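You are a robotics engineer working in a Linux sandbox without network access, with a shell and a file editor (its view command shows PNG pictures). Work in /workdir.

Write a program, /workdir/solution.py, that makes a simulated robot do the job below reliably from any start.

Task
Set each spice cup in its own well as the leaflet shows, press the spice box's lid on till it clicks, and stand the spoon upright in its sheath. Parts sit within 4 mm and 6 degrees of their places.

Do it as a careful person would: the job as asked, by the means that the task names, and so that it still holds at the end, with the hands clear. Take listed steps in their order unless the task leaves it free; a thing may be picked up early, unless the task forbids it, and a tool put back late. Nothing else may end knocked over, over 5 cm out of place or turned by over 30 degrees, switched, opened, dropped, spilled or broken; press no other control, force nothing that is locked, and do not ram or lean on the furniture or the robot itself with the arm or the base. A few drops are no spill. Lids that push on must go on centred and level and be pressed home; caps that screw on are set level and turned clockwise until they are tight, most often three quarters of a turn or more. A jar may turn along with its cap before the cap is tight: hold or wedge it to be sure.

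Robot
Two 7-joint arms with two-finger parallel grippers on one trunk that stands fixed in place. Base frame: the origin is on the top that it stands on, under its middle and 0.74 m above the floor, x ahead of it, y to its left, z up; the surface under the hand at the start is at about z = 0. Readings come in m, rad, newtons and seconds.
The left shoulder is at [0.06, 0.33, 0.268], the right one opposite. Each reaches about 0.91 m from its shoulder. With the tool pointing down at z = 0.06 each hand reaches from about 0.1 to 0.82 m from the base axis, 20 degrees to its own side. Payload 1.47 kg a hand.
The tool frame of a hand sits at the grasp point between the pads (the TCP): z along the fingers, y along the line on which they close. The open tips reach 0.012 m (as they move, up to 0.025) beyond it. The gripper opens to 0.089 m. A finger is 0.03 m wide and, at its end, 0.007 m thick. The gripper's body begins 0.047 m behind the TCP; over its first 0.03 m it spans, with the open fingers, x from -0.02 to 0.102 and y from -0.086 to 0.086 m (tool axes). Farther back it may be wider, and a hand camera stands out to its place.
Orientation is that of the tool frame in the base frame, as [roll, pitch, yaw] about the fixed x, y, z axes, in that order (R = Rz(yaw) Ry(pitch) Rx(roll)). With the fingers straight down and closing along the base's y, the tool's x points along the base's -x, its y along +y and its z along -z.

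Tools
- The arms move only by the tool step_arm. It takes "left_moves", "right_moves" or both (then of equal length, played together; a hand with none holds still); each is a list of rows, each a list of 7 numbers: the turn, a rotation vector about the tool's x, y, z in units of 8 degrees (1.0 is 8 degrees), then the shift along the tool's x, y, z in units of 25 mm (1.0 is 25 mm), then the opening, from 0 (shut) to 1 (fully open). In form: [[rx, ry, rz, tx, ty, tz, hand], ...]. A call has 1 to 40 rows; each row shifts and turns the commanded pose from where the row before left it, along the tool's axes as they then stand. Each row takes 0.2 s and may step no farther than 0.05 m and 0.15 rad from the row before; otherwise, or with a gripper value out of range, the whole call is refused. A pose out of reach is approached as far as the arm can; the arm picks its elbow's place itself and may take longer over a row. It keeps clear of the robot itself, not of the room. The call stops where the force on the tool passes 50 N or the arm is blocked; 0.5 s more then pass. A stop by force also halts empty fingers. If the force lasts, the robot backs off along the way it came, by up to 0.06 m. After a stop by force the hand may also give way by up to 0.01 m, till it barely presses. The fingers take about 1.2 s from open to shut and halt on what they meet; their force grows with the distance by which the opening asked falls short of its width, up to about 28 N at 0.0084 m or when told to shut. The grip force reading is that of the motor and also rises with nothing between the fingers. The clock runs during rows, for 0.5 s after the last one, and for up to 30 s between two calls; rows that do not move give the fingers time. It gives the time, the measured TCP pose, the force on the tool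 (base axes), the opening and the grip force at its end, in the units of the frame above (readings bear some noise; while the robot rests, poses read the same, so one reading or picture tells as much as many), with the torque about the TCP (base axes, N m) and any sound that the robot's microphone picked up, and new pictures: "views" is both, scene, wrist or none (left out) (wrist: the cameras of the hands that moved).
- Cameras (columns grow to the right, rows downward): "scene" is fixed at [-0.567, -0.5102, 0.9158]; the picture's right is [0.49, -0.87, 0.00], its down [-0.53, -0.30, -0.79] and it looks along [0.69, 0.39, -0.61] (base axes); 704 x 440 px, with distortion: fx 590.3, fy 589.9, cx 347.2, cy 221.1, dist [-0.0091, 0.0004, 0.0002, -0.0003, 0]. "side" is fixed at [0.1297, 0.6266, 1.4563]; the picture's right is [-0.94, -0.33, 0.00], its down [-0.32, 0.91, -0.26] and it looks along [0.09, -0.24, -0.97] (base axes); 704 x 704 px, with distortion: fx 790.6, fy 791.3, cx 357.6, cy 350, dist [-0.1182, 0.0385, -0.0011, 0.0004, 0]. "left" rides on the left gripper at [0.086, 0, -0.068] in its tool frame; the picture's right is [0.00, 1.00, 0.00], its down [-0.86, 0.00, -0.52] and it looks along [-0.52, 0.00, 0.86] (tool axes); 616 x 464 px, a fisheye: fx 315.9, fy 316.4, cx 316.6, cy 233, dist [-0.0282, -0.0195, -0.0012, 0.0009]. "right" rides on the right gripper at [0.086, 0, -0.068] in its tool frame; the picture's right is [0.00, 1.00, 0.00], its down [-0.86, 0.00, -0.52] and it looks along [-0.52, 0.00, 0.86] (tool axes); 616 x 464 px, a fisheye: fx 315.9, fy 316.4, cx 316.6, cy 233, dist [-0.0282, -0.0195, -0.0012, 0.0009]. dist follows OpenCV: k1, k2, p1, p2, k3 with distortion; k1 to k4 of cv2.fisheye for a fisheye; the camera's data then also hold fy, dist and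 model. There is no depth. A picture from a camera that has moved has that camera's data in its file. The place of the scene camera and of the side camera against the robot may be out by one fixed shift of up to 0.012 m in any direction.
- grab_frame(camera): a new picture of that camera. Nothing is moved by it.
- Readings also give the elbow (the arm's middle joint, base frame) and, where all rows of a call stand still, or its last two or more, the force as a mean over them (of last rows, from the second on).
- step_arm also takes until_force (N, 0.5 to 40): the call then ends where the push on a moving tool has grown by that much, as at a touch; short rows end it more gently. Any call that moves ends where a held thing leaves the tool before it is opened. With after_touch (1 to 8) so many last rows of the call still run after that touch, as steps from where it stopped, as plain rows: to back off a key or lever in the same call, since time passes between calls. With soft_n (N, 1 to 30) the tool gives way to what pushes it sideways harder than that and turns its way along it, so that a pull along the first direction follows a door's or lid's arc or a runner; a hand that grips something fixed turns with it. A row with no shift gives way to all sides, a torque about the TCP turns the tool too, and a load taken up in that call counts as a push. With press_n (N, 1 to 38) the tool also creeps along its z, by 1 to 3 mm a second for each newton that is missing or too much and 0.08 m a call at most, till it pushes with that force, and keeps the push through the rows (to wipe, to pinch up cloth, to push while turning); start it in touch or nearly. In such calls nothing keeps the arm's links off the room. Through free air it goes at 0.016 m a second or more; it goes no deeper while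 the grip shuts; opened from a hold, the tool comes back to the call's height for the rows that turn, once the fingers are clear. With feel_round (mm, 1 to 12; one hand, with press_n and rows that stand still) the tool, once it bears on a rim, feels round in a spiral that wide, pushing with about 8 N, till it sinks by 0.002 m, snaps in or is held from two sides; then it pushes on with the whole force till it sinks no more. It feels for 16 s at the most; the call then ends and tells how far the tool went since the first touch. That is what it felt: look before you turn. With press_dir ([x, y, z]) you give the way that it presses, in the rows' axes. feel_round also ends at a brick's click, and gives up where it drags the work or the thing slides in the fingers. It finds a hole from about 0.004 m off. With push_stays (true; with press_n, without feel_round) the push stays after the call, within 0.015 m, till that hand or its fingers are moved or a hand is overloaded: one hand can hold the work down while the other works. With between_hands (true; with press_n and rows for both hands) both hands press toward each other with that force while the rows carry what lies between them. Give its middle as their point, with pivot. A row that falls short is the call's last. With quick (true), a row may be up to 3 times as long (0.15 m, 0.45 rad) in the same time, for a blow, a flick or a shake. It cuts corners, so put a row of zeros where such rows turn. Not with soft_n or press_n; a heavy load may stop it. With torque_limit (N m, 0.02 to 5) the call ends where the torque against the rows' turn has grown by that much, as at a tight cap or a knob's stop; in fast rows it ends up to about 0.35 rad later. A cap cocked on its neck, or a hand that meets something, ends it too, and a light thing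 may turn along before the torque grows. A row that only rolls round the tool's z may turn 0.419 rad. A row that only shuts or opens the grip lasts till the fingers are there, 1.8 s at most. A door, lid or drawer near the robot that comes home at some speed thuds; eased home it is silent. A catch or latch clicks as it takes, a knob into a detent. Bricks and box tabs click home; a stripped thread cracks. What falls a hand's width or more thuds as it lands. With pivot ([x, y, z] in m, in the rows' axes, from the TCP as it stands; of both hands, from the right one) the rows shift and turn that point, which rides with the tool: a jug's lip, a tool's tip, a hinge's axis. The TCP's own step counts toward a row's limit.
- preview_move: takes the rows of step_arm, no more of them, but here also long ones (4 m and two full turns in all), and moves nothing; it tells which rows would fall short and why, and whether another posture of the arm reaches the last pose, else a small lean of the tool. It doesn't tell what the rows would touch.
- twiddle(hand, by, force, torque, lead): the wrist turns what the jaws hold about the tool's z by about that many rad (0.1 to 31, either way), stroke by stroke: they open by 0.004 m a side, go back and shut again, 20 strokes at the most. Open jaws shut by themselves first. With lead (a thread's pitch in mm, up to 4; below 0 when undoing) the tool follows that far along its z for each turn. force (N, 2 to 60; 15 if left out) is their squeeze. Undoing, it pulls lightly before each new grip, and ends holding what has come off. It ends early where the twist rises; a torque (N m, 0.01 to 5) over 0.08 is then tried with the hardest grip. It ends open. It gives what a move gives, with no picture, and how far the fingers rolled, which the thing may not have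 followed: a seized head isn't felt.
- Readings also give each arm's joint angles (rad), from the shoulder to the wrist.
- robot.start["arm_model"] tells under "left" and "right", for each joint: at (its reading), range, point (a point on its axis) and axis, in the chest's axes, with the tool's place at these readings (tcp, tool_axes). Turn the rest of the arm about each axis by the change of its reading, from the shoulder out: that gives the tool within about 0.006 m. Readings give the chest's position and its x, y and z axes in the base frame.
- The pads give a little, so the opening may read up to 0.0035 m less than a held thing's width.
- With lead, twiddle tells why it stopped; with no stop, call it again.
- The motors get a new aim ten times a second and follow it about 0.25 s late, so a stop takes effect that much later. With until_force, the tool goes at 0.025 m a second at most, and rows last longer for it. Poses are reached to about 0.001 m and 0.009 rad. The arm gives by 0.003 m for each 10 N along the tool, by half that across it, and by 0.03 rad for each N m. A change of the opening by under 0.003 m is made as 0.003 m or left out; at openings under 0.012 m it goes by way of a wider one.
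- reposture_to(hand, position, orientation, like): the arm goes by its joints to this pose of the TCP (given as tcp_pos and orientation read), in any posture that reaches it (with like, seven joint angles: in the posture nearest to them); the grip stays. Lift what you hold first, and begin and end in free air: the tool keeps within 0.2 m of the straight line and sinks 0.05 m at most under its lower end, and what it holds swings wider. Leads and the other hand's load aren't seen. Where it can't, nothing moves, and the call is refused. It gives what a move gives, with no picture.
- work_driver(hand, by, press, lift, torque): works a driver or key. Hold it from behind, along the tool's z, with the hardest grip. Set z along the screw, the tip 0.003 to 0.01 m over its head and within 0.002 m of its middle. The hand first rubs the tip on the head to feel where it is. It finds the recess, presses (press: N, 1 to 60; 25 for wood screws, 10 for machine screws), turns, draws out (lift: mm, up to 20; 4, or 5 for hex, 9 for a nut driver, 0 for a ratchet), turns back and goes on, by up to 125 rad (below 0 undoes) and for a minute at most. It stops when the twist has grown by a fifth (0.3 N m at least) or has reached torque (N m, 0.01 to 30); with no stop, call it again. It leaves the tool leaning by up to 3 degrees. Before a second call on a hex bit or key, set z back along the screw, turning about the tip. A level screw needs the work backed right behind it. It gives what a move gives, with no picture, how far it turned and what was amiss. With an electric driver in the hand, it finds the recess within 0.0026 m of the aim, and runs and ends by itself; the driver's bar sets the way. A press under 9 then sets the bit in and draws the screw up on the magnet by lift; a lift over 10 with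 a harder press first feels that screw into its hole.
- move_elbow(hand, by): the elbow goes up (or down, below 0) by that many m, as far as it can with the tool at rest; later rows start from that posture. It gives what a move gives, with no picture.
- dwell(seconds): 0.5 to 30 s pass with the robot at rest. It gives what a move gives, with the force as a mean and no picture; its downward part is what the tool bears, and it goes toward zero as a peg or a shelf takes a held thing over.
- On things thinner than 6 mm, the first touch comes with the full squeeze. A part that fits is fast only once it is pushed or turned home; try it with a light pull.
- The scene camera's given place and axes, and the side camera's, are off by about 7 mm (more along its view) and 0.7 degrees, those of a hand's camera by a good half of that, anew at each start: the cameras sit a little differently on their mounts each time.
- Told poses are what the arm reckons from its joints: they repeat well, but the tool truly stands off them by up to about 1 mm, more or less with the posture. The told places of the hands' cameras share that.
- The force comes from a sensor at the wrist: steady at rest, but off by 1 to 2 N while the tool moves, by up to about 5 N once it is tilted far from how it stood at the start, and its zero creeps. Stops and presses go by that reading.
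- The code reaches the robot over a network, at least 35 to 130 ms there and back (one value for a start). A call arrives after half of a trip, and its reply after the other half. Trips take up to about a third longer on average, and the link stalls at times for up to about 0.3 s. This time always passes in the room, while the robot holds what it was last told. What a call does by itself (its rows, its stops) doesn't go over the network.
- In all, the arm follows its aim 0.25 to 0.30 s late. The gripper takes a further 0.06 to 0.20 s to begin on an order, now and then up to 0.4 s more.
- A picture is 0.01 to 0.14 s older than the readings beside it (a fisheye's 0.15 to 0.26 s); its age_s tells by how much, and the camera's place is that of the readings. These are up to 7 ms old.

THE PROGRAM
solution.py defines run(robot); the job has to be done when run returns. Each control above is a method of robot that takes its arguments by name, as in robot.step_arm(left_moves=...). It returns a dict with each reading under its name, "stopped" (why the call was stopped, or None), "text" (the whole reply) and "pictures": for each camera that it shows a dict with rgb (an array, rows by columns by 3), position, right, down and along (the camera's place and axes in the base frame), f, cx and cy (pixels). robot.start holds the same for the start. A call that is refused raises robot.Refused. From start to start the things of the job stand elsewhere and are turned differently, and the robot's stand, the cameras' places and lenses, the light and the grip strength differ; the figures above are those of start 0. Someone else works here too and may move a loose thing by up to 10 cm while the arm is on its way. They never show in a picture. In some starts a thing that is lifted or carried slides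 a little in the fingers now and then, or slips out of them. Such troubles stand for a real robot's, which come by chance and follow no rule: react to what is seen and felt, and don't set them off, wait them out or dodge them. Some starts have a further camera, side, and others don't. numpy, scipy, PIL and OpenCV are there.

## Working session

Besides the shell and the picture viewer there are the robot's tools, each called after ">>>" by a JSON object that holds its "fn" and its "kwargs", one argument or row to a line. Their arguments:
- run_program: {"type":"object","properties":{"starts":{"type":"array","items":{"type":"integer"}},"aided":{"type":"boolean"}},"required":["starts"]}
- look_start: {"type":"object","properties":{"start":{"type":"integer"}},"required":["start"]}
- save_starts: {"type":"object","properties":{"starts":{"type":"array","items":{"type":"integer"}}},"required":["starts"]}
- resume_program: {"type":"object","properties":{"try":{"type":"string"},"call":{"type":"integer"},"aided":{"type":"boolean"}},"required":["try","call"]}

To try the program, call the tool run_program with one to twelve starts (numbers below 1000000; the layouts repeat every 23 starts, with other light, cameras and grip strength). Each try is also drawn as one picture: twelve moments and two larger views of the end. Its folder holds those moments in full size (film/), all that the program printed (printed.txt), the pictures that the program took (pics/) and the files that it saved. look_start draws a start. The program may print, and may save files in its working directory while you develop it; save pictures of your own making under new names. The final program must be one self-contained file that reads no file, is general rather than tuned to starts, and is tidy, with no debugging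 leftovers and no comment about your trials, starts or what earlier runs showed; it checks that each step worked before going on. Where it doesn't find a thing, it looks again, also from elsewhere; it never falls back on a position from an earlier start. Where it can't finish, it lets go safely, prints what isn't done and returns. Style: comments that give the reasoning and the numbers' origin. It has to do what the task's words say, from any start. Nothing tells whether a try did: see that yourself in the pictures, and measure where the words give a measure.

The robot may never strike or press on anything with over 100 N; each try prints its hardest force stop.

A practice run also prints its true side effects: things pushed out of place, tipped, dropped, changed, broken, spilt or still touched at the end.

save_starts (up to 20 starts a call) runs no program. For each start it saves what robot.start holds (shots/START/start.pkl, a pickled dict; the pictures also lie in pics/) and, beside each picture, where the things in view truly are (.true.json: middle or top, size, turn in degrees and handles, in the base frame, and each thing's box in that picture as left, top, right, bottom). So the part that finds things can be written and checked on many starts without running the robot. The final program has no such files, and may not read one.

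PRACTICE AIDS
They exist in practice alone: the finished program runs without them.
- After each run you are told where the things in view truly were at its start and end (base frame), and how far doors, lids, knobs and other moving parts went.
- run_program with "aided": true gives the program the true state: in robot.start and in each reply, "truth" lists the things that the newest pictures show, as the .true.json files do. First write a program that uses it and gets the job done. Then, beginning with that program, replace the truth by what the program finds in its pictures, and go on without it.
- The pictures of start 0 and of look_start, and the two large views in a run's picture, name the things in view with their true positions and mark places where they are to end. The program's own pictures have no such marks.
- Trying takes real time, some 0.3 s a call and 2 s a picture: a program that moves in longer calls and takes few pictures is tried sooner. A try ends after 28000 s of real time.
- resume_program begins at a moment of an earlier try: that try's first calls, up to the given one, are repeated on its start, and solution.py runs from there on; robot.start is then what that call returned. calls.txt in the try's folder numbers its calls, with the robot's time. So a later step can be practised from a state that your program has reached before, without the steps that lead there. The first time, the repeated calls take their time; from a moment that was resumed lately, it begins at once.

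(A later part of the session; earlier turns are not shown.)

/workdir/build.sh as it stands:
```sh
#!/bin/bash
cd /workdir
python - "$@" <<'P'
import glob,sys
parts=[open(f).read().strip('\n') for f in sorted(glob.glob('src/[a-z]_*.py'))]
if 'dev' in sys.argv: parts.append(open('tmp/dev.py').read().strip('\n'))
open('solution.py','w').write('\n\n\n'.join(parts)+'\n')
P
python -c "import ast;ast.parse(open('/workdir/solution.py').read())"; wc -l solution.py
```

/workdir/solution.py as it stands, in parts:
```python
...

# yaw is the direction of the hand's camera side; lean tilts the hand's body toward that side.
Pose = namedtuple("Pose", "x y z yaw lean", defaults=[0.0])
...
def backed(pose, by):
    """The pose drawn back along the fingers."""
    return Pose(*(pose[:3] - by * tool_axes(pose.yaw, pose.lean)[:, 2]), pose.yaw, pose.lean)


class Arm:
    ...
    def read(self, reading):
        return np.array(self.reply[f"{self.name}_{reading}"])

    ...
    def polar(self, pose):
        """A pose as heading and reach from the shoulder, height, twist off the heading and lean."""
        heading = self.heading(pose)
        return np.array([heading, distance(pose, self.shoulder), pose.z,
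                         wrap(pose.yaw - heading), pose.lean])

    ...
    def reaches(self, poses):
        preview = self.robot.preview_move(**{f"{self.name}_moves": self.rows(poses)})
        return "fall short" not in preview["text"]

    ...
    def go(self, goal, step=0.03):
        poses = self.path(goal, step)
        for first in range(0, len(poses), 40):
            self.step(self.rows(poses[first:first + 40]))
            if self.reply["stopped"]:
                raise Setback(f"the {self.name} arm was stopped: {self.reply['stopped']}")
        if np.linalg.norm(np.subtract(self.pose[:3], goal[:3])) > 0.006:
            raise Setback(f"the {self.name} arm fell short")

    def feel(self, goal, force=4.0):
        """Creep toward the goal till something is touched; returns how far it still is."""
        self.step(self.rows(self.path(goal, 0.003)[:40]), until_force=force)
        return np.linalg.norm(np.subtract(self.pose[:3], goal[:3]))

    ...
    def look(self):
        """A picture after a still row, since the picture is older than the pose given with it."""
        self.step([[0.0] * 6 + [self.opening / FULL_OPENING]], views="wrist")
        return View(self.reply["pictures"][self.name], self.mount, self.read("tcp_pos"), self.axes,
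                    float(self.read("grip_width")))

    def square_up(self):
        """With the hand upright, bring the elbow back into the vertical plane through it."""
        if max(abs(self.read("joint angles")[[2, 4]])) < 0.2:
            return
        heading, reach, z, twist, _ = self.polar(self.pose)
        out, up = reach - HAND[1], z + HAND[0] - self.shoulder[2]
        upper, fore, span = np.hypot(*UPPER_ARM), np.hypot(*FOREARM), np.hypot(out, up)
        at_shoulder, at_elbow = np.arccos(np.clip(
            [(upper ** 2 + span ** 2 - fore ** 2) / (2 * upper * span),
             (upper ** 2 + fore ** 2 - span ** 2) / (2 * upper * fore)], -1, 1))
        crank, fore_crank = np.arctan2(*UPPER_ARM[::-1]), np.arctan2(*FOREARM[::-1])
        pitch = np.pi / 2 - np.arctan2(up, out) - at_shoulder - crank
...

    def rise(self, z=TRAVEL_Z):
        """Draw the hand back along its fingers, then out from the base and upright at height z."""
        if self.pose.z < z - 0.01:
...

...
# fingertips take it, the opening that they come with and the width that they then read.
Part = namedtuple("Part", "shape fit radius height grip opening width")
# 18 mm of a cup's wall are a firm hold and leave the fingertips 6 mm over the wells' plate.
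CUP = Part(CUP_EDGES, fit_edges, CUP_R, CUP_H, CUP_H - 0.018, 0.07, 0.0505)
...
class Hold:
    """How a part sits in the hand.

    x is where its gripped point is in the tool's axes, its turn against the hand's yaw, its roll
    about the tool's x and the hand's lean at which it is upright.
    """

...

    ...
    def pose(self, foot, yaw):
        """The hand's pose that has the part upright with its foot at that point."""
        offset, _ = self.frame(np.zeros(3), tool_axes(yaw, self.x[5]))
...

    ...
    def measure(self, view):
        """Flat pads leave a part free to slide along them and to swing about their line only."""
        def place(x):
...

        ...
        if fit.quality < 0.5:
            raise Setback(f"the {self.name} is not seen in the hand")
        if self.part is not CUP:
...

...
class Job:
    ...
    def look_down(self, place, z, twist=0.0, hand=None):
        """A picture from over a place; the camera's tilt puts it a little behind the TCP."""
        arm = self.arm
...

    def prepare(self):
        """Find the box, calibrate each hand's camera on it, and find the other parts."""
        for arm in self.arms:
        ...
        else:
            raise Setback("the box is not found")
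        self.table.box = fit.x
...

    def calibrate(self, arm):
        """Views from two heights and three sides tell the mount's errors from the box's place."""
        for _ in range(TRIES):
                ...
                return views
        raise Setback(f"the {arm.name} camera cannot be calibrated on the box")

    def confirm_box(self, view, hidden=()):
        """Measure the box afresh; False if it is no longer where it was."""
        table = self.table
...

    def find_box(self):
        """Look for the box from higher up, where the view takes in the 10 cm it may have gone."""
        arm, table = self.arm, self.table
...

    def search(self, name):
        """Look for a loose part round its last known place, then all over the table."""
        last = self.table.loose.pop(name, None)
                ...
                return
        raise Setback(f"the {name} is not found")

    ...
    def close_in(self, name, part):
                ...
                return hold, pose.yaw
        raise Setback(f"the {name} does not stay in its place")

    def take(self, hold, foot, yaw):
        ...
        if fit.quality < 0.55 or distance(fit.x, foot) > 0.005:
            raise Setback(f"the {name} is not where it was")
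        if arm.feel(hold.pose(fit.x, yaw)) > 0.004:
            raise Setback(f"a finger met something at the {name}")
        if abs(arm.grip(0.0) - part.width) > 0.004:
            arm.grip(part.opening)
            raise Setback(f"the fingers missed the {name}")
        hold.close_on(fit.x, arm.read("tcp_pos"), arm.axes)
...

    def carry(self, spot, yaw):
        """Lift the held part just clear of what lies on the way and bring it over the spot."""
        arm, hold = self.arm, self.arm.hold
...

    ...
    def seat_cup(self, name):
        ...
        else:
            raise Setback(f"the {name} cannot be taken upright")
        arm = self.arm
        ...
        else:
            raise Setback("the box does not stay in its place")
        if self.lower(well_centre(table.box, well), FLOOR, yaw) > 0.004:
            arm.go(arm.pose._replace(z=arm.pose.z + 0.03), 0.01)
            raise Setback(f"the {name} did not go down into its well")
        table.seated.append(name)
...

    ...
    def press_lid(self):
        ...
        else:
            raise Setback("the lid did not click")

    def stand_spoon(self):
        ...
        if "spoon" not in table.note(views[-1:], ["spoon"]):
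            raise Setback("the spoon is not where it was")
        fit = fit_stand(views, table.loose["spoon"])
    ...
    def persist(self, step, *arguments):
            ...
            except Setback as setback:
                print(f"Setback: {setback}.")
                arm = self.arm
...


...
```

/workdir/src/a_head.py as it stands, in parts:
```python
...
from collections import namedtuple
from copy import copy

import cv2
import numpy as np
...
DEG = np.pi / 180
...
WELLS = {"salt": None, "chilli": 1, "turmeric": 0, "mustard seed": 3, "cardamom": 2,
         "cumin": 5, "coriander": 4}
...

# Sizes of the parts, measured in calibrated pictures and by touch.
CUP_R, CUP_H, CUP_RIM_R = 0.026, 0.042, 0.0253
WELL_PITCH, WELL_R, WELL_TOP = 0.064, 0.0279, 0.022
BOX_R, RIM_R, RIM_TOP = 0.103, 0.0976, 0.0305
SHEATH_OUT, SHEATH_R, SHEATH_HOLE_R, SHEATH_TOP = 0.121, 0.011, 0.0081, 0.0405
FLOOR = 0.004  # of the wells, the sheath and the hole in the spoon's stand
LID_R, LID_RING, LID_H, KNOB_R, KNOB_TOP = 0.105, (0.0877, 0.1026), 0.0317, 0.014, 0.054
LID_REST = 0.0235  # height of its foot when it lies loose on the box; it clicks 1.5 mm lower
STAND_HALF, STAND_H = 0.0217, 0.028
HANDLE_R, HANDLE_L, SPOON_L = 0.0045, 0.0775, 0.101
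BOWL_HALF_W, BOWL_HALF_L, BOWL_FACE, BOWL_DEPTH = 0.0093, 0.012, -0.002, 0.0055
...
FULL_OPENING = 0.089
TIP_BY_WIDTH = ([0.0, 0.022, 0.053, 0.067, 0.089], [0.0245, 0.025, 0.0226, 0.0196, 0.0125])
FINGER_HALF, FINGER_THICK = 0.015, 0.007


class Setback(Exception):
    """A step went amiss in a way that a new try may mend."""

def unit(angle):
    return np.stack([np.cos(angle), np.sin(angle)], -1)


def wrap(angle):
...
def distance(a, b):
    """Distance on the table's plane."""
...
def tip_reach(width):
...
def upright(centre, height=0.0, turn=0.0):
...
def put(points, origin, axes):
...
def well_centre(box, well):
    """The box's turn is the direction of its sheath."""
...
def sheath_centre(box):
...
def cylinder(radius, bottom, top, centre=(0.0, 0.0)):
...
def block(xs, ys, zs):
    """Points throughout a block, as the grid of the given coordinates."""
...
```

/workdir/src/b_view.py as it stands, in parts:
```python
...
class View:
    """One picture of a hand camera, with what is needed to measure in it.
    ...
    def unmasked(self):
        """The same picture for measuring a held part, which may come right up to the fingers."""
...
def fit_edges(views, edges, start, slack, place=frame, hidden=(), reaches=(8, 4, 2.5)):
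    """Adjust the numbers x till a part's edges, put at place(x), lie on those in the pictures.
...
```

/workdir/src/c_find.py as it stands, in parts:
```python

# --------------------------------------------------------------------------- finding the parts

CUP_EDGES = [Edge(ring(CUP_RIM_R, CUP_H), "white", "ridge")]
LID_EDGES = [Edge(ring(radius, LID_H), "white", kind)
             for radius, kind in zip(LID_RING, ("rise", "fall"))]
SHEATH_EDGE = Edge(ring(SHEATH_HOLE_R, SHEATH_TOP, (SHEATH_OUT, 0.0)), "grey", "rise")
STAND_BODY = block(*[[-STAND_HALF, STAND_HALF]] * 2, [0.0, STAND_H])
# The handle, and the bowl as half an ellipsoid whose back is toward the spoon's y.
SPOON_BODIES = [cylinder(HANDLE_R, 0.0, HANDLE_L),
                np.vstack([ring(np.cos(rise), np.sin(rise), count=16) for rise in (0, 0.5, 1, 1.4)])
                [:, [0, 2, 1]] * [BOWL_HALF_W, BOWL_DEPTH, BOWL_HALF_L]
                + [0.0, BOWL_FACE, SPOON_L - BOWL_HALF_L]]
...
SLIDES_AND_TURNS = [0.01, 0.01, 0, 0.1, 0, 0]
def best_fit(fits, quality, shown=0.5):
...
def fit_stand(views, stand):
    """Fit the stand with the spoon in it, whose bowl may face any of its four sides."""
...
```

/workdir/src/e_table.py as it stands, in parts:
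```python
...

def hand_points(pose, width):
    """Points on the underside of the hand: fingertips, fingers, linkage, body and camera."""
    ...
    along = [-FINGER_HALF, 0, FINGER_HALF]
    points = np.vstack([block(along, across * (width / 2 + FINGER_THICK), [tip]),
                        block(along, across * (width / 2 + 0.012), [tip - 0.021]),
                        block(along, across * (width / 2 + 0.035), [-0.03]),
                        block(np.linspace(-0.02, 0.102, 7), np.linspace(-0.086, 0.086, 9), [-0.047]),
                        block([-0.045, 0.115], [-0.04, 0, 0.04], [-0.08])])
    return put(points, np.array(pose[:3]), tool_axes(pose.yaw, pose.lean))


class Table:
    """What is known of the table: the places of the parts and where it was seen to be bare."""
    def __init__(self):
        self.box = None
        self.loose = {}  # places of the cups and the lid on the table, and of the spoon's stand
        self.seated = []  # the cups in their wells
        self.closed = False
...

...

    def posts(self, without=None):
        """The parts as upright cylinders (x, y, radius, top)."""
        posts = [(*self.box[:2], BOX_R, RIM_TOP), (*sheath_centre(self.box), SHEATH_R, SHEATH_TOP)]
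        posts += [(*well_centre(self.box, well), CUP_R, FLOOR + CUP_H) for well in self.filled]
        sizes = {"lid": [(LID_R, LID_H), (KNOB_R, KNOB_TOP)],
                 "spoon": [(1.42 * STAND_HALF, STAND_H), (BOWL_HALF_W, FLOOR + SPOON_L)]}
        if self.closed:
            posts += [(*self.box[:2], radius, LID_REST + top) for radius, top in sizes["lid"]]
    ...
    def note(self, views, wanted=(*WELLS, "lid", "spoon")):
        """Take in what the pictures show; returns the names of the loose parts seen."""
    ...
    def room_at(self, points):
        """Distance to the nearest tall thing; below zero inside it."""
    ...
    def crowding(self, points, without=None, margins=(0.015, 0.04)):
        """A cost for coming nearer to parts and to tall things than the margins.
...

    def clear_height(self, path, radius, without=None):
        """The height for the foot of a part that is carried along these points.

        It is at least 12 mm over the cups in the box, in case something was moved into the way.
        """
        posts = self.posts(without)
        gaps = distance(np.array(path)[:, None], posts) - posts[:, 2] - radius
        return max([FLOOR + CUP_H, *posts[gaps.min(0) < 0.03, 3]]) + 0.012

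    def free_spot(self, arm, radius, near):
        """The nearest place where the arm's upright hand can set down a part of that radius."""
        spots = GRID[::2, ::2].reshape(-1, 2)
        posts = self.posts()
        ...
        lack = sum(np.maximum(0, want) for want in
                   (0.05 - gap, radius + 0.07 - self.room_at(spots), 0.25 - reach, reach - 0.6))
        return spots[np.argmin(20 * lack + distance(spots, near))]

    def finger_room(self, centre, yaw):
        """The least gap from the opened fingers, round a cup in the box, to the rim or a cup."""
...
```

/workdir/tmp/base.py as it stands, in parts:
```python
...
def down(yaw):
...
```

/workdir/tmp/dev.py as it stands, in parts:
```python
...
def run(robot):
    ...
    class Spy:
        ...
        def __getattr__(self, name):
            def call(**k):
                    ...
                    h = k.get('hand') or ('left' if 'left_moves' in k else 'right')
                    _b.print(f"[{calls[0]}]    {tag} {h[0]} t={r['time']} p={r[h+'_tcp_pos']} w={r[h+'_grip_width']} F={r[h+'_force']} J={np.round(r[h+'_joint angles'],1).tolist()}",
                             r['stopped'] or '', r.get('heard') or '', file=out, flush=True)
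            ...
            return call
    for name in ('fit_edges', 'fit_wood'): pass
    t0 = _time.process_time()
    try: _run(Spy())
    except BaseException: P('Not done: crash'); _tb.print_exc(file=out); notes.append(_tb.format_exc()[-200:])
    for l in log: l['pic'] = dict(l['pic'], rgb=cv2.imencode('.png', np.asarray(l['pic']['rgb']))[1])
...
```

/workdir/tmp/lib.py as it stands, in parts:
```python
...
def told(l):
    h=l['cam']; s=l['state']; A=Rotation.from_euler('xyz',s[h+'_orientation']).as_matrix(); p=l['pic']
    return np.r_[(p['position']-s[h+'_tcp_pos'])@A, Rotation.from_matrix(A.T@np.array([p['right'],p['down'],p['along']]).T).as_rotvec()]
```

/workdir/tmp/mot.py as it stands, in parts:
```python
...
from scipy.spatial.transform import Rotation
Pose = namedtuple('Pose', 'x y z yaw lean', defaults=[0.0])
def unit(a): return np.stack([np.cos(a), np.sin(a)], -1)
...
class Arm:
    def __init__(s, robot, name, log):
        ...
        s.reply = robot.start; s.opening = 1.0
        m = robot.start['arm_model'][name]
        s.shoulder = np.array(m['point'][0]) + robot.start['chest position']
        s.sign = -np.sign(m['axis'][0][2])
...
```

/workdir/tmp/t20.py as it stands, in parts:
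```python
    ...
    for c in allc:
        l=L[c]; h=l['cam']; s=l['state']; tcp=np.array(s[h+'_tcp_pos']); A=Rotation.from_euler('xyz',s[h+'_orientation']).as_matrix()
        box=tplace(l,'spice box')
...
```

```bash
cd /workdir && python - <<'E'
import re
def sub(f,a,b):
    s=open(f).read(); assert s.count(a)==1,(f,a,s.count(a)); open(f,'w').write(s.replace(a,b))
sub('src/a_head.py','''FINGER_HALF, FINGER_THICK = 0.015, 0.007
''','''FINGER_HALF, TIP_THICK = 0.015, 0.007
TIP_LENGTH, FINGER_THICK = 0.009, 0.0125  # behind its thin tip a finger steps out to this
''')
E
cat > src/d_arm.py <<'E'

# ------------------------------------------------------------------------------------ the arms

# yaw is the direction of the hand's camera side; lean tilts the hand's body toward that side.
Pose = namedtuple("Pose", "x y z yaw lean", defaults=[0.0])

TRAVEL_Z = 0.17  # puts the fingertips 4 cm over the spoon, the tallest of the parts
# Heading, reach and height at which a hand is clear of the wall, the leaflet and the other arm.
REST = {"left": (60 * DEG, 0.28, 0.34), "right": (25 * DEG, 0.26, 0.34)}
# The arm as its arm_model gives it: upper arm, forearm and hand, each as (along, across).
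UPPER_ARM, FOREARM, HAND = (0.293, 0.0525), (0.3425, 0.0775), (0.247, 0.076)
TWISTS = np.arange(-165, 166, 5) * DEG  # 10 degrees short of the last joint's stops


def tool_axes(yaw, lean):
    return Rotation.from_euler("yxz", [-lean, np.pi, yaw]).as_matrix()


def backed(pose, by):
    """The pose drawn back along the fingers."""
    return Pose(*(pose[:3] - by * tool_axes(pose.yaw, pose.lean)[:, 2]), pose.yaw, pose.lean)


class Arm:
    def __init__(self, robot, name):
        self.robot, self.name, self.reply = robot, name, robot.start
        model = robot.start["arm_model"][name]
        self.shoulder = np.add(model["point"][0], robot.start["chest position"])
        self.handed = -np.sign(model["axis"][0][2])  # the sense in which joints 1 and 7 count
        told = robot.start["pictures"][name]
        camera = np.array([told["right"], told["down"], told["along"]]).T
        self.mount = np.r_[(told["position"] - self.read("tcp_pos")) @ self.axes,
                           Rotation.from_matrix(self.axes.T @ camera).as_rotvec()]
        self.opening = FULL_OPENING
        self.hold = None

    def read(self, reading):
        return np.array(self.reply[f"{self.name}_{reading}"])

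    @property
    def axes(self):
        return Rotation.from_euler("xyz", self.read("orientation")).as_matrix()

    @property
    def pose(self):
        axes = self.axes
        return Pose(*self.read("tcp_pos"), np.arctan2(axes[0, 1], -axes[1, 1]),
                    np.arcsin(-axes[2, 0]))

    @property
    def foot(self):
        """Where the held part's foot is."""
        return self.hold.frame(self.read("tcp_pos"), self.axes)[0]

    def heading(self, place):
        return np.arctan2(place[1] - self.shoulder[1], place[0] - self.shoulder[0])

    def polar(self, pose):
        """A pose as heading and reach from the shoulder, height, twist off the heading and lean."""
        heading = self.heading(pose)
        return np.array([heading, distance(pose, self.shoulder), pose.z,
                         wrap(pose.yaw - heading), pose.lean])

    def at(self, heading, reach, z, twist=0.0, lean=0.0):
        return Pose(*(self.shoulder[:2] + reach * unit(heading)), z, heading + twist, lean)

    def over(self, place, z, twist=0.0):
        """The upright pose nearest over a place at which the hand has room to turn right round.

        It then sweeps 0.135 m, which has to miss both the arm's own base and the mast's pole.
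        """
        place = [max(place[0], 0.14), place[1]]
        return self.at(self.heading(place), max(distance(place, self.shoulder), 0.25), z, twist)

    def path(self, goal, step=0.03):
        """Poses up to the goal, on an arc round the arm's base and without winding the wrist."""
        start = self.polar(self.pose)
        wound = self.handed * self.read("joint angles")[6]
        start[3] = wound + wrap(start[3] - wound)
        way = self.polar(goal) - start
        length = np.linalg.norm([way[0] * (start[1] + max(way[1], 0)), way[1], way[2]])
        count = int(np.ceil(max(1, length / step, np.hypot(way[0] + way[3], way[4]) / 0.12)))
        return [self.at(*(start + way * part)) for part in np.arange(1, count + 1) / count]

    def rows(self, poses):
        rows, tcp, axes = [], self.read("tcp_pos"), self.axes
        for pose in poses:
            aim = tool_axes(pose.yaw, pose.lean)
            turn = Rotation.from_matrix(axes.T @ aim).as_rotvec() / (8 * DEG)
            rows.append([*turn, *((pose[:3] - tcp) @ axes / 0.025), self.opening / FULL_OPENING])
            tcp, axes = np.array(pose[:3]), aim
        return np.array(rows).tolist()

    def reaches(self, poses):
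        preview = self.robot.preview_move(**{f"{self.name}_moves": self.rows(poses)})
        return "fall short" not in preview["text"]

    def step(self, rows, **options):
        try:
            self.reply = self.robot.step_arm(**{f"{self.name}_moves": rows}, **options)
        except self.robot.Refused as refusal:
            raise Setback(f"a move was refused: {refusal}") from refusal
        if self.hold and ("left the tool" in (self.reply["stopped"] or "")
                          or self.read("grip_width") < 0.4 * self.hold.part.width):
            name, place, self.hold = self.hold.name, upright(self.foot), None
            raise Slip(name, place)

    def go(self, goal, step=0.03):
        poses = self.path(goal, step)
        for first in range(0, len(poses), 40):
            self.step(self.rows(poses[first:first + 40]))
            if self.reply["stopped"]:
                raise Setback(f"the {self.name} arm was stopped: {self.reply['stopped']}")
        if np.linalg.norm(np.subtract(self.pose[:3], goal[:3])) > 0.006:
            raise Setback(f"the {self.name} arm fell short")

    def lift(self, by, step=0.015):
        self.go(self.pose._replace(z=self.pose.z + by), step)

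    def feel(self, goal, force=4.0):
        """Creep toward the goal till something is touched; returns how far it still is."""
        self.step(self.rows(self.path(goal, 0.003)[:40]), until_force=force)
        return np.linalg.norm(np.subtract(self.pose[:3], goal[:3]))

    def grip(self, opening):
        self.opening = opening
        self.step([[0.0] * 6 + [opening / FULL_OPENING]])
        return float(self.read("grip_width"))

    def look(self):
        """A picture after a still row, since the picture is older than the pose given with it."""
        self.step([[0.0] * 6 + [self.opening / FULL_OPENING]], views="wrist")
        return View(self.reply["pictures"][self.name], self.mount, self.read("tcp_pos"), self.axes,
                    float(self.read("grip_width")))

    def square_up(self):
        """With the hand upright, bring the elbow back into the vertical plane through it."""
        if max(abs(self.read("joint angles")[[2, 4]])) < 0.2:
            return
        heading, reach, z, twist, _ = self.polar(self.pose)
        out, up = reach - HAND[1], z + HAND[0] - self.shoulder[2]
        upper, fore, span = np.hypot(*UPPER_ARM), np.hypot(*FOREARM), np.hypot(out, up)
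        at_shoulder, at_elbow = np.arccos(np.clip(
            [(upper ** 2 + span ** 2 - fore ** 2) / (2 * upper * span),
             (upper ** 2 + fore ** 2 - span ** 2) / (2 * upper * fore)], -1, 1))
        crank, fore_crank = np.arctan2(*UPPER_ARM[::-1]), np.arctan2(*FOREARM[::-1])
        pitch = np.pi / 2 - np.arctan2(up, out) - at_shoulder - crank
        bend = np.pi - at_elbow + crank + fore_crank
        joints = [-self.handed * heading, pitch, 0, bend, 0, np.pi - pitch - bend,
                  self.handed * twist]
        with suppress(self.robot.Refused):  # the arm then works on as it stands
            self.reply = self.robot.reposture_to(
                hand=self.name, position=self.read("tcp_pos").tolist(),
                orientation=self.read("orientation").tolist(), like=np.array(joints).tolist())

    def rise(self, z=TRAVEL_Z):
        """Draw the hand back along its fingers, then out from the base and upright at height z."""
        if self.pose.z < z - 0.01:
            self.go(backed(self.pose, min(0.09, z - self.pose.z)), 0.02)
        _, _, height, twist, lean = self.polar(self.pose)
        goal = self.over(self.pose, max(height, z), twist)
        if abs(lean) > 3 * DEG or np.linalg.norm(np.subtract(goal[:3], self.pose[:3])) > 0.01:
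            self.go(goal)

    def park(self):
        self.rise()
        self.go(self.at(*REST[self.name]), 0.04)
        self.square_up()


# A part that is carried: its shape and how to fit it, its radius and height, how far above its
# foot the fingertips take it, the opening that they come with and the width that they then read.
Part = namedtuple("Part", "shape fit radius height grip opening width")
# 18 mm of a cup's wall are a firm hold and leave the fingertips 6 mm over the wells' plate.
CUP = Part(CUP_EDGES, fit_edges, CUP_R, CUP_H, CUP_H - 0.018, 0.07, 0.0505)
LID = Part(LID_EDGES, fit_edges, LID_R, KNOB_TOP, LID_H + 0.0035, 0.05, 0.0276)
# This puts the pads on the top of the handle, which is thicker than the bowl above it.
SPOON = Part(SPOON_BODIES, fit_wood, BOWL_HALF_W, SPOON_L, 0.056, 0.04, 0.0096)


class Hold:
    """How a part sits in the hand.

    x is where its gripped point is in the tool's axes, its turn against the hand's yaw, its roll
    about the tool's x and the hand's lean at which it is upright.
    """

    def __init__(self, name, part, aside=0.0, turn=0.0, lean=0.0):
        self.name, self.part = name, part
        self.x = np.array([aside, 0, tip_reach(part.width), turn, 0, lean])
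        self.bias = None

    def frame(self, tcp, axes, x=None):
        x = self.x if x is None else x
        own = axes @ tool_axes(0, x[5]).T @ Rotation.from_euler("zx", x[3:5]).as_matrix()
        return put(x[:3], tcp, axes) - self.part.grip * own[:, 2], own

    def pose(self, foot, yaw):
        """The hand's pose that has the part upright with its foot at that point."""
        offset, _ = self.frame(np.zeros(3), tool_axes(yaw, self.x[5]))
        return Pose(*(foot[:3] - offset), yaw, self.x[5])

    def body(self, view):
        part = self.part
        return put(cylinder(part.radius + 0.002, 0, part.height), *self.frame(view.tcp, view.axes))

    def close_on(self, foot, view):
        """The fingers have just shut on the part, which stands at foot, and so have centred it.

        That tells its place better than a picture from so near can, so the picture only serves
        as the zero from which later slides are measured.
        """
        self.x[:3] = (foot[:3] + [0, 0, self.part.grip] - view.tcp) @ view.axes * [1, 0, 1]
        self.x[5] = np.arcsin(-view.axes[2, 0])
        self.bias = self._fit(view, self.x) - self.x

    def measure(self, view):
        """Follow a slide in the fingers, if it is more than the fit's own scatter."""
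        x = self._fit(view, self.x + self.bias) - self.bias
        before, after = (self.frame(view.tcp, view.axes, each)[0] for each in (self.x, x))
        print("hold", self.name, (self.x * 1e3).round(1), ((x - self.x) * 1e3).round(1), (self.bias * 1e3).round(1))
        if np.linalg.norm(after - before) > 0.002 or abs(x[5] - self.x[5]) > 2.5 * DEG:
            print("MOVED in hand", self.name, ((x - self.x) * 1e3).round(1))
            self.x = x

    def _fit(self, view, start):
        """Flat pads leave a part free to slide along them and to swing about their line only."""
        fit = self.part.fit([view.unmasked()], self.part.shape, start,
                            [0.004, 0.001, 0.004, 0, 0.01, 0.08],
                            lambda x: self.frame(view.tcp, view.axes, x))
        print("  q", round(fit.quality, 2))
        if fit.quality < 0.5:
            raise Setback(f"the {self.name} is not seen in the hand")
        return fit.x
E
python - <<'E'
def sub(f,a,b):
    f='/workdir/'+f; s=open(f).read(); assert s.count(a)==1,(f,a,s.count(a)); open(f,'w').write(s.replace(a,b))
sub('src/a_head.py','from copy import copy\n','from contextlib import suppress\nfrom copy import copy\n')
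sub('src/a_head.py','''def unit(angle):''','''class Slip(Setback):
    def __init__(self, name, place):
        super().__init__(f"the {name} slipped out of the fingers")
        self.name, self.place = name, place


def unit(angle):''')
f='src/e_table.py'
sub(f,'''def hand_points(pose, width):''','''# The robot's mast as upright cylinders (x, y, radius, top): its foot, the two ends of the plate
# on that, and the pole, which leans back by 14 degrees.
MAST = [(0, 0, 0.045, 0.1), (0.05, 0, 0.037, 0.1), (-0.09, 0, 0.04, 0.1),
        *((-0.02 - 0.25 * (top - 0.2), 0, 0.025, top) for top in (0.2, 0.3, 0.4, 0.5))]


def hand_points(pose, width):''')
sub(f,'''    points = np.vstack([block(along, across * (width / 2 + FINGER_THICK), [tip]),
                        block(along, across * (width / 2 + 0.012), [tip - 0.021]),
                        block(along, across * (width / 2 + 0.035), [-0.03]),
                        block(np.linspace(-0.02, 0.102, 7), np.linspace(-0.086, 0.086, 9), [-0.047]),
                        block([-0.045, 0.115], [-0.04, 0, 0.04], [-0.08])])
''','''    points = np.vstack([
        block(along, across * (width / 2 + TIP_THICK), [tip]),
        block(along, across * (width / 2 + FINGER_THICK), [tip - TIP_LENGTH]),
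        block(along, across * (width / 2 + 0.035), [-0.03]),
        block(np.linspace(-0.02, 0.102, 7), np.linspace(-0.086, 0.086, 9), [-0.047]),
        block([-0.045, 0.115], [-0.04, 0, 0.04], [-0.08])])
''')
sub(f,'''        """The parts as upright cylinders (x, y, radius, top)."""
        posts = [(*self.box[:2], BOX_R, RIM_TOP), (*sheath_centre(self.box), SHEATH_R, SHEATH_TOP)]
''','''        """The mast and the parts as upright cylinders (x, y, radius, top)."""
        posts = [*MAST, (*self.box[:2], BOX_R, RIM_TOP),
                 (*sheath_centre(self.box), SHEATH_R, SHEATH_TOP)]
''')
sub(f,'''        sizes = {"lid": [(LID_R, LID_H), (KNOB_R, KNOB_TOP)],
                 "spoon": [(1.42 * STAND_HALF, STAND_H), (BOWL_HALF_W, FLOOR + SPOON_L)]}
''','''        stand = (np.sqrt(2) * STAND_HALF, STAND_H)
        sizes = {"lid": [(LID_R, LID_H), (KNOB_R, KNOB_TOP)], "stand": [stand],
                 "spoon": [stand, (BOWL_HALF_W, FLOOR + SPOON_L)]}
''')
sub(f,'''        self.loose = {}  # places of the cups and the lid on the table, and of the spoon's stand
''','''        self.loose = {}  # places of the cups, the lid, and the spoon in its stand or that alone
''')
sub(f,'''        It is at least 12 mm over the cups in the box, in case something was moved into the way.
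        """
        posts = self.posts(without)
        gaps = distance(np.array(path)[:, None], posts) - posts[:, 2] - radius
        return max([FLOOR + CUP_H, *posts[gaps.min(0) < 0.03, 3]]) + 0.012

    def free_spot(self, arm, radius, near):
        """The nearest place where the arm's upright hand can set down a part of that radius."""
''','''        It clears by 12 mm whatever the part draws near to, and always the height of a cup, in
        case one was moved into the way. No higher, so that a part that slips has not far to fall.
        """
        posts = self.posts()
        gaps = distance(np.array(path)[:, None], posts) - posts[:, 2] - radius
        near = gaps.min(0) < np.clip(gaps[0] - 0.002, 0.005, 0.03)
        return max([FLOOR + CUP_H, *posts[near, 3]]) + 0.012

    def free_spot(self, arm, radius, near):
        """The nearest place on the arm's side where its upright hand can set down such a part."""
''')
sub(f,'def clear_height(self, path, radius, without=None):','def clear_height(self, path, radius):')
sub(f,'''                   (0.05 - gap, radius + 0.07 - self.room_at(spots), 0.25 - reach, reach - 0.6))
''','''                   (0.05 - gap, radius + 0.07 - self.room_at(spots), 0.25 - reach, reach - 0.6,
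                    0.16 - spots[:, 0], -np.sign(arm.shoulder[1]) * spots[:, 1] - 0.05))
''')
s=open('/workdir/'+f).read(); i=s.index('    def finger_room')
open('/workdir/'+f,'w').write(s[:i]+'''    def finger_room(self, pose, width):
        """The least gap from fingers that are down in the box to its rim or to a cup in it."""
        tips, fingers = (put(block(np.linspace(-FINGER_HALF, FINGER_HALF, 7),
                                   np.array([-1, 1]) * (width / 2 + thick), [0]),
                             np.array(pose[:3]), tool_axes(pose.yaw, 0))
                         for thick in (TIP_THICK, FINGER_THICK))
        # RIM_R is the middle of a wall that is 3 mm thick.
        return min([RIM_R - 0.0015 - distance(tips, self.box).max(),
                    *(distance(fingers, well_centre(self.box, well)).min() - CUP_R
                      for well in self.filled)])
''')
E
cat > src/f_job.py <<'E'

# ------------------------------------------------------------------------------------- the job

# Poses (heading in degrees, reach, lean in degrees) from which each camera, 0.33 m up, sees its
# side of the table. They keep the right hand off the wall and both off the robot's mast.
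SURVEY = {"right": [(50, 0.42, -16), (80, 0.33, -8)],
          "left": [(30, 0.28, 0), (30, 0.48, -16), (-5, 0.5, -16), (-40, 0.4, -16), (-65, 0.28, 0)]}
SECOND_SURVEY = {"right": [(35, 0.26, 0), (60, 0.26, 8), (80, 0.26, 0)],
                 "left": [(85, 0.28, 0), (50, 0.42, -8), (10, 0.6, -16), (-15, 0.3, 0),
                          (-50, 0.36, 8)]}
CUP_RELEASE = 0.0555  # frees the cup by 1.7 mm a side; the next cup is only 12 mm from it
# Between two cups the fingers fit only if they stand out toward the rim, where the gap widens.
# The cup is then held this far from the middle of the pads, which are 30 mm wide.
ASIDE = 0.0075
UPRIGHT_ENOUGH = 4 * DEG  # of the 6 degrees allowed; the rest is for the error of the measure
TRIES = 6


class Job:
    def __init__(self, robot):
        self.arms = [Arm(robot, "right"), Arm(robot, "left")]
        self.arm = self.arms[-1]  # the one at work; the other is parked
        self.table = Table()
        self.failed_grasps = []

    def use(self, arm):
        if arm is not self.arm:
            self.arm.park()
            self.arm = arm
        return arm

    def arm_for(self, place):
        return self.use(min(self.arms, key=lambda arm: distance(arm.shoulder, place)))

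    # Looking.

    def sweep(self, survey):
        views = []
        for arm in self.arms:
            self.use(arm).park()
            arm.opening = FULL_OPENING
            for heading, reach, lean in survey[arm.name]:
                arm.go(arm.at(heading * DEG, reach, 0.33, 0, lean * DEG), 0.04)
                views.append(arm.look())
        return views

    def look_down(self, place, z, twist=0.0):
        """A picture from over a place; the camera's tilt puts it a little behind the TCP."""
        arm = self.arm
        arm.go(arm.over(place[:2] + 0.015 * unit(arm.heading(place) + twist), z, twist), 0.04)
        return arm.look()

    def prepare(self):
        """Find the box, calibrate each hand's camera on it, and find the other parts."""
        for arm in self.arms:
            arm.rise(REST[arm.name][2])
            arm.park()
        views = []
        for survey in (SURVEY, SECOND_SURVEY):
            views += self.sweep(survey)
            if fit := best_fit(filter(None, map(spot_box, views)), 0):
                break
        else:
            raise Setback("the box is not found")
        self.table.box = fit.x
        for arm in reversed(self.arms):
            views += self.calibrate(self.use(arm))
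        self.table.note(views)

    def calibrate(self, arm):
        """Views from two heights and three sides tell the mount's errors from the box's place."""
        for _ in range(3):
            box = self.table.box[:2]
            views = [self.look_down(box - back * unit(arm.heading(box)), z, twist * DEG)
                     for back, z, twist in ((0, 0.3, 0), (0, 0.16, 0), (0.07, 0.17, 80),
                                            (0.07, 0.17, -80))]
            latest = next(filter(None, map(spot_box, reversed(views))), None)
            self.table.box = latest.x if latest else self.table.box
            fit = fit_box(views, self.table.box, calibrate=True)
            # The box may have been moved between the views; then they do not all agree.
            if fit.quality > 0.72:
                self.table.box, arm.mount[:] = fit.x[:6], fit.x[6:]
                return views
        raise Setback(f"the {arm.name} camera cannot be calibrated on the box")

    def hidden(self, view):
        """What a held cup covers; the spoon is thin and the lid is of glass."""
        hold = self.arm.hold
        return [hold.body(view)] if hold and hold.part is CUP else []

    def confirm_box(self, view):
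        """Measure the box afresh; False if it is no longer where it was."""
        table = self.table
        fit = table.fit_box(view, self.hidden(view))
        print("box", ((fit.x - table.box) * 1e3).round(1), round(fit.quality, 2), round(fit.shown, 2))
        if fit.quality < 0.55 or distance(fit.x, table.box) > 0.004:
            return False
        table.box = fit.x
        return True

    def find_box(self):
        """Look for the box from higher up, where the view takes in the 10 cm it may have gone."""
        print("MOVED box?")
        arm, table = self.arm, self.table
        arm.rise(0.22)
        for twist in (0, 70, -70, 140):
            view = self.look_down(table.box, 0.25, twist * DEG)
            if table.spot_box(view, self.hidden(view)):
                return
        raise Setback("the box is not found")

    def search(self, name):
        """Look for a loose part round its last known place, then all over the table."""
        last = self.table.loose.get(name)
        if last is not None:
            self.arm_for(last).rise()
            for twist in (0, 60, -60):
                if name in self.table.note([self.look_down(last, 0.28, twist * DEG)], [name]):
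                    return
        for survey in (SECOND_SURVEY, SURVEY):
            if name in self.table.note(self.sweep(survey), [name]):
                return
        raise Setback(f"the {name} is not found")

    # Taking and setting down.

    def plan_grasp(self, foot, holds):
        """Go near a part and choose, of the (cost, hold, yaw) offered, one with room and in reach."""
        arm = self.arm
        heading, options = arm.heading(foot), []
        for cost, hold, yaw in holds:
            pose = hold.pose(foot, yaw)
            # With the wrist nearer than this to the base, the elbow swings far out behind.
            wrist = distance(backed(pose, HAND[0]), arm.shoulder) - HAND[1] * np.cos(pose.lean)
            if wrist > 0.14 and abs(wrap(yaw - heading)) < TWISTS[-1] + DEG:
                points = np.vstack([hand_points(backed(pose, by), hold.part.opening)
                                    for by in (0, 0.11)])
                cost += self.table.crowding(points, hold.name) + 0.05 * wrap(yaw - heading) ** 2
                cost += 0.2 * sum(distance(pose, bad) < 0.02 and abs(wrap(yaw - bad.yaw)) < 0.5
                                  for bad in self.failed_grasps)
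                options.append((cost, hold, pose))
        arm.rise()
        arm.go(arm.over(foot, TRAVEL_Z), 0.04)
        arm.square_up()
        for cost, hold, pose in sorted(options, key=lambda option: option[0])[:30]:
            turned = arm.over(foot, TRAVEL_Z, wrap(pose.yaw - heading))
            if arm.reaches([*arm.path(turned, 0.1), backed(pose, 0.11), pose]):
                print("grasp", round(cost, 2), round(wrap(pose.yaw - heading) / DEG), round(pose.lean / DEG), hold.x[0])
                arm.opening = hold.part.opening
                if abs(wrap(pose.yaw - heading)) > 45 * DEG:
                    arm.go(turned)
                arm.go(backed(pose, 0.11))
                return hold, pose.yaw
        raise Setback("no grasp is within reach")

    def close_in(self, name, holds):
        """Hover over a part, ready for one of holds(place), till it is seen where it is aimed at."""
        table = self.table
        for _ in range(3):
            if name not in table.loose:
                self.search(name)
            aim = table.loose[name]
            self.arm_for(aim)
            hold, yaw = self.plan_grasp(aim, holds(aim))
            if name not in table.note([self.arm.look()], [name]):
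                self.search(name)
            elif distance(table.loose[name], aim) < 0.012:
                return hold, yaw
            print("MOVED", name)
        raise Setback(f"the {name} does not stay in its place")

    def take(self, hold, foot, yaw):
        """From a hover: look once more from just over the part, go down round it and grip it."""
        arm, part, name = self.arm, hold.part, hold.name
        self.failed_grasps.append(hold.pose(foot, yaw))
        arm.go(backed(hold.pose(foot, yaw), part.height - part.grip + 0.015), 0.015)
        fit = part.fit([arm.look()], part.shape, foot, [0.003, 0.003, 0, 0, 0, 0])
        print("pre", name, ((fit.x - foot)[:2] * 1e3).round(1), round(fit.quality, 2))
        if fit.quality < 0.55 or distance(fit.x, foot) > 0.005:
            raise Setback(f"the {name} is not where it was")
        if arm.feel(hold.pose(fit.x, yaw)) > 0.004:
            raise Setback(f"a finger met something at the {name}")
        try:
            if abs(arm.grip(0.0) - part.width) > 0.004:
                raise Setback(f"the fingers missed the {name}")
            hold.close_on(fit.x, arm.look())
        except Setback:
            arm.grip(part.opening)
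            raise
        self.failed_grasps.pop()
        arm.hold = hold
        self.table.lift(name)

    def carry(self, spot, yaw):
        """Lift the held part just clear of what lies on the way and bring it over the spot."""
        arm, hold = self.arm, self.arm.hold
        way = [arm.foot, *arm.path(hold.pose(upright(spot), yaw))]
        height = self.table.clear_height([each[:2] for each in way], max(hold.part.radius, 0.04))
        if arm.foot[2] < height:
            arm.lift(height - arm.foot[2])
        arm.go(hold.pose(upright(spot, height), yaw), 0.02)

    def bring_to_box(self, target, height, choose_yaw):
        """Bring the held part's foot to that height over target(box); returns the hand's yaw."""
        arm, hold, table = self.arm, self.arm.hold, self.table
        for _ in range(3):
            yaw = choose_yaw()
            self.carry(target(table.box), yaw)
            for _ in range(2):  # the second look is from nearer, and sees any late slide
                view = arm.look()
                hold.measure(view)
                if not self.confirm_box(view):
                    break
                arm.go(hold.pose(upright(target(table.box), height), yaw), 0.008)
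            else:
                return yaw
            self.find_box()
        raise Setback("the box does not stay in its place")

    def lower(self, spot, height, yaw):
        """Set the held part's foot down at that height; returns how much higher it came to rest."""
        arm = self.arm
        arm.feel(arm.hold.pose(upright(spot, height - 0.005), yaw), 3.0)
        print("high", round((arm.foot[2] - height) * 1e3, 1))
        return arm.foot[2] - height

    def let_go(self, opening):
        arm = self.arm
        part, arm.hold = arm.hold.part, None
        arm.grip(opening)
        arm.go(backed(arm.pose, part.height - part.grip + 0.012), 0.006)

    def set_aside(self):
        """Stand the held cup or lid on a free part of the table, or the spoon back in its stand."""
        arm, hold, table = self.arm, self.arm.hold, self.table
        if hold.part is SPOON:
            spot = upright(table.loose["stand"], FLOOR)
        else:
            spot = upright(table.free_spot(arm, hold.part.radius, arm.pose))
        yaw = arm.heading(spot) + arm.polar(arm.pose)[3]
        self.carry(spot, yaw)
        with suppress(Unseen):  # the touch will then have to do
            hold.measure(arm.look())
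        arm.go(hold.pose(upright(spot, 0.035), yaw), 0.01)
        self.lower(spot, spot[2], yaw)
        table.set_down(hold.name, spot)
        self.let_go(hold.part.opening)

    # The leaflet's steps.

    def plan_seat(self, hold, well):
        """The cost and the yaw that leave the fingers room in the box and the hand outside it."""
        table = self.table
        foot = upright(well_centre(table.box, well), FLOOR)
        heading = self.arm.heading(foot)

        def cost(twist):
            pose = hold.pose(foot, heading + twist)
            points = hand_points(pose, CUP_RELEASE)
            return (max(0.0, 1 - table.finger_room(pose, CUP_RELEASE) / 0.004)
                    + table.crowding(points[points[:, 2] > 0.06]) + 0.04 * twist ** 2)

        return min((cost(twist), heading + twist) for twist in TWISTS)

    def cup_holds(self, name, foot):
        """Near the arm's base the hand has to lean out, which it can do toward its camera only."""
        aside = min((0.0, ASIDE, -ASIDE), key=lambda aside: (
            self.plan_seat(Hold(name, CUP, aside), WELLS[name])[0] + 0.15 * (aside != 0)))
        heading = self.arm.heading(foot)
        for twist in TWISTS[::3]:
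            yield 0.0, Hold(name, CUP, aside), heading + twist
            for lean in np.arange(5, 36, 5) * DEG if np.cos(twist) > 0.3 else []:
                yield 0.3 + 0.5 * lean, Hold(name, CUP, lean=lean), heading + twist

    def seat_cup(self, name):
        table, well = self.table, WELLS[name]
        if name not in table.seated:
            for _ in range(3):
                hold, yaw = self.close_in(name, lambda foot: self.cup_holds(name, foot))
                self.take(hold, table.loose[name], yaw)
                if abs(hold.x[5]) < UPRIGHT_ENOUGH:
                    break
                self.set_aside()  # a leaning hand has no room in the box, so it takes the cup anew
            else:
                raise Setback(f"the {name} cannot be taken upright")
            yaw = self.bring_to_box(lambda box: well_centre(box, well), WELL_TOP + 0.008,
                                    lambda: self.plan_seat(hold, well)[1])
            # A cup that misses its well stands 18 mm too high. One that is up to 11 mm short is
            # well inside it, with a finger's step on the next cup, and slides down when let go.
            if not -0.003 < self.lower(well_centre(table.box, well), FLOOR, yaw) < 0.012:
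                raise Setback(f"the {name} did not go down into its well")
            table.seated.append(name)
            self.let_go(CUP_RELEASE)
        self.check_cup(name)

    def check_cup(self, name):
        arm, table = self.arm, self.table
        arm.rise(0.14)
        for again in (False, True):
            if again:
                self.find_box()
            place = upright(well_centre(table.box, WELLS[name]), FLOOR)
            view = self.look_down(place, 0.16) if again else arm.look()
            fit = fit_edges([view], CUP_EDGES, place, [0.002, 0.002, 0, 0, 0, 0])
            print("cup", name, ((fit.x - place)[:2] * 1e3).round(1), round(fit.quality, 2))
            if fit.quality > 0.55 and distance(fit.x, place) < 0.004:
                return
        table.seated.remove(name)
        table.loose[name] = upright(place)
        raise Setback(f"the {name} is not seen in its well")

    def yaw_over_box(self):
        """For the lid, which may go on at any turn."""
        arm, table = self.arm, self.table
        foot, heading = upright(table.box, LID_REST), arm.heading(table.box)

        def cost(twist):
            points = hand_points(arm.hold.pose(foot, heading + twist), LID.opening)
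            return table.crowding(points[points[:, 2] > 0.08]) + 0.05 * twist ** 2

        return heading + min(TWISTS, key=cost)

    def put_lid_on(self):
        table = self.table
        hold, yaw = self.close_in("lid", lambda foot: (
            (0.0, Hold("lid", LID), self.arm.heading(foot) + twist) for twist in TWISTS[::3]))
        self.take(hold, table.loose["lid"], yaw)
        yaw = self.bring_to_box(lambda box: box, LID_REST + 0.018, self.yaw_over_box)
        # A lid that rides on the rim instead of going round it stands 7 mm too high.
        if abs(self.lower(table.box, LID_REST, yaw)) > 0.004:
            raise Setback("the lid did not go down round the rim")
        table.closed = True
        self.let_go(LID.opening)

    def press_lid(self):
        arm, table = self.arm, self.table
        arm.rise(0.15)
        view = arm.look()
        rest = upright(table.box, LID_REST)
        fit = fit_edges([view], LID_EDGES, rest, [0.003] * 3 + [0, 0.03, 0.03])
        print("lid", ((fit.x - rest) * 1e3).round(1), fit.quality)
        arm.grip(0.0)
        top = Pose(*fit.x[:2], LID_REST + KNOB_TOP + tip_reach(0), arm.pose.yaw)
        arm.go(top._replace(z=top.z + 0.008), 0.015)
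        for force in (20, 30, 40):
            arm.feel(top._replace(z=top.z - 0.02), force)
            heard = arm.reply.get("heard")
            print("press", force, heard, arm.read("force"), arm.pose.z - top.z, arm.reply["stopped"])
            arm.go(top._replace(z=top.z + 0.008), 0.008)
            if heard:
                break
        else:
            raise Setback("the lid did not click")
        arm.opening = FULL_OPENING
        arm.rise()
        self.confirm_box(arm.look())

    def spoon_holds(self, foot):
        """The pads take the bowl by its faces, from either side; the leaflet has it edgewise."""
        arm, box = self.arm, self.table.box
        for turn in (0.0, np.pi):
            twist = wrap(box[3] - turn - arm.heading(sheath_centre(box)))
            yield 0.05 * twist ** 2, Hold("spoon", SPOON, turn=turn), foot[3] - turn

    def stand_spoon(self):
        table = self.table
        if "spoon" not in table.loose:
            self.search("spoon")
        arm = self.arm_for(table.loose["spoon"])
        arm.rise()
        arm.opening = SPOON.opening
        views = [self.look_down(table.loose["spoon"], TRAVEL_Z, twist * DEG) for twist in (45, -45)]
        if "spoon" not in table.note(views[-1:], ["spoon"]):
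            self.search("spoon")
            raise Setback("the spoon is not where it was")
        fit = fit_stand(views, table.loose["spoon"])
        print("stand", fit.x, fit.quality)
        if fit.quality < 0.85:
            raise Setback("the spoon is not where it was")
        table.loose["spoon"] = fit.x
        foot = upright(fit.x, FLOOR, fit.x[3])
        hold, yaw = self.plan_grasp(foot, self.spoon_holds(foot))
        self.take(hold, foot, yaw)

        def choose_yaw():
            heading = arm.heading(sheath_centre(table.box))
            return heading + np.clip(wrap(table.box[3] - hold.x[3] - heading), *TWISTS[[0, -1]])

        yaw = self.bring_to_box(sheath_centre, SHEATH_TOP + 0.012, choose_yaw)
        if abs(self.lower(sheath_centre(table.box), FLOOR, yaw)) > 0.004:
            raise Setback("the spoon did not go down into its sheath")
        self.let_go(0.03)
        arm.rise()
        for twist in (45, -45):
            self.look_down(sheath_centre(table.box), TRAVEL_Z, twist * DEG)

    def persist(self, step, *arguments):
        """Try a step till it works, each time with an empty hand."""
        for tries_left in reversed(range(TRIES)):
            try:
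                if self.arm.hold:
                    self.set_aside()
                return step(*arguments)
            except Setback as setback:
                print(f"Setback: {setback}.")
                if isinstance(setback, Slip):
                    self.table.set_down(setback.name, setback.place)
                    self.arm.grip(FULL_OPENING)
                if not tries_left:
                    raise


def run(robot):
    job = Job(robot)
    steps = [("finding the parts", job.prepare),
             *((f"setting the {name} in its well", partial(job.seat_cup, name)) for name in WELLS),
             ("putting the lid on", job.put_lid_on), ("pressing the lid home", job.press_lid),
             ("standing the spoon in its sheath", job.stand_spoon)]
    try:
        while steps:
            job.persist(steps[0][1])
            steps.pop(0)
    except Setback:
        print("Not done:", "; ".join(name for name, _ in steps))
        with suppress(Setback):
            if job.arm.hold:
                job.set_aside()
    with suppress(Setback):
        job.arm.park()
E
python - <<'E'
def sub(f,a,b):
    f='/workdir/'+f; s=open(f).read(); assert s.count(a)==1,(f,a,s.count(a)); open(f,'w').write(s.replace(a,b))
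sub('src/a_head.py','from copy import copy\n','from copy import copy\nfrom functools import partial\n')
sub('src/a_head.py','''class Slip(Setback):''','''class Unseen(Setback):
    """A held part cannot be made out in the picture."""


class Slip(Setback):''')
sub('src/d_arm.py','raise Setback(f"the {self.name} is not seen in the hand")','raise Unseen(f"the {self.name} is not seen in the hand")')
sub('src/e_table.py','''    def posts(self, without=None):''','''    def lift(self, name):
        place = self.loose.pop(name)
        if name == "spoon":
            self.loose["stand"] = place

    def set_down(self, name, place):
        """The spoon is looked for in its stand first, wherever it was let go."""
        self.loose[name] = self.loose.pop("stand") if name == "spoon" else upright(place)

    def fit_box(self, view, hidden=(), start=None):
        start = self.box if start is None else start
        if self.closed:
            return fit_edges([view], CLOSED_BOX_EDGES, start, SLIDES_AND_TURNS)
        return fit_box([view], start, self.filled, hidden)

    def spot_box(self, view, hidden=()):
        """Search the whole picture for the box; says whether it was found."""
        fit = spot_box(view, self.filled, hidden)
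        if fit:
            self.box = self.fit_box(view, hidden, fit.x).x
        return bool(fit)

    def posts(self, without=None):''')
sub('src/c_find.py','''STAND_BODY =''','''CLOSED_BOX_EDGES = [SHEATH_EDGE, *(edge._replace(points=edge.points + [0, 0, LID_HOME])
                                   for edge in LID_EDGES)]
STAND_BODY =''')
sub('src/a_head.py','LID_REST = 0.0235  # height of its foot when it lies loose on the box; it clicks 1.5 mm lower','LID_REST, LID_HOME = 0.0235, 0.022  # its foot\'s height, loose on the box and after the click')
sub('tmp/dev.py',"    for name in ('fit_edges', 'fit_wood'): pass\n","")
E
./build.sh dev
```

```text
1342 solution.py
```

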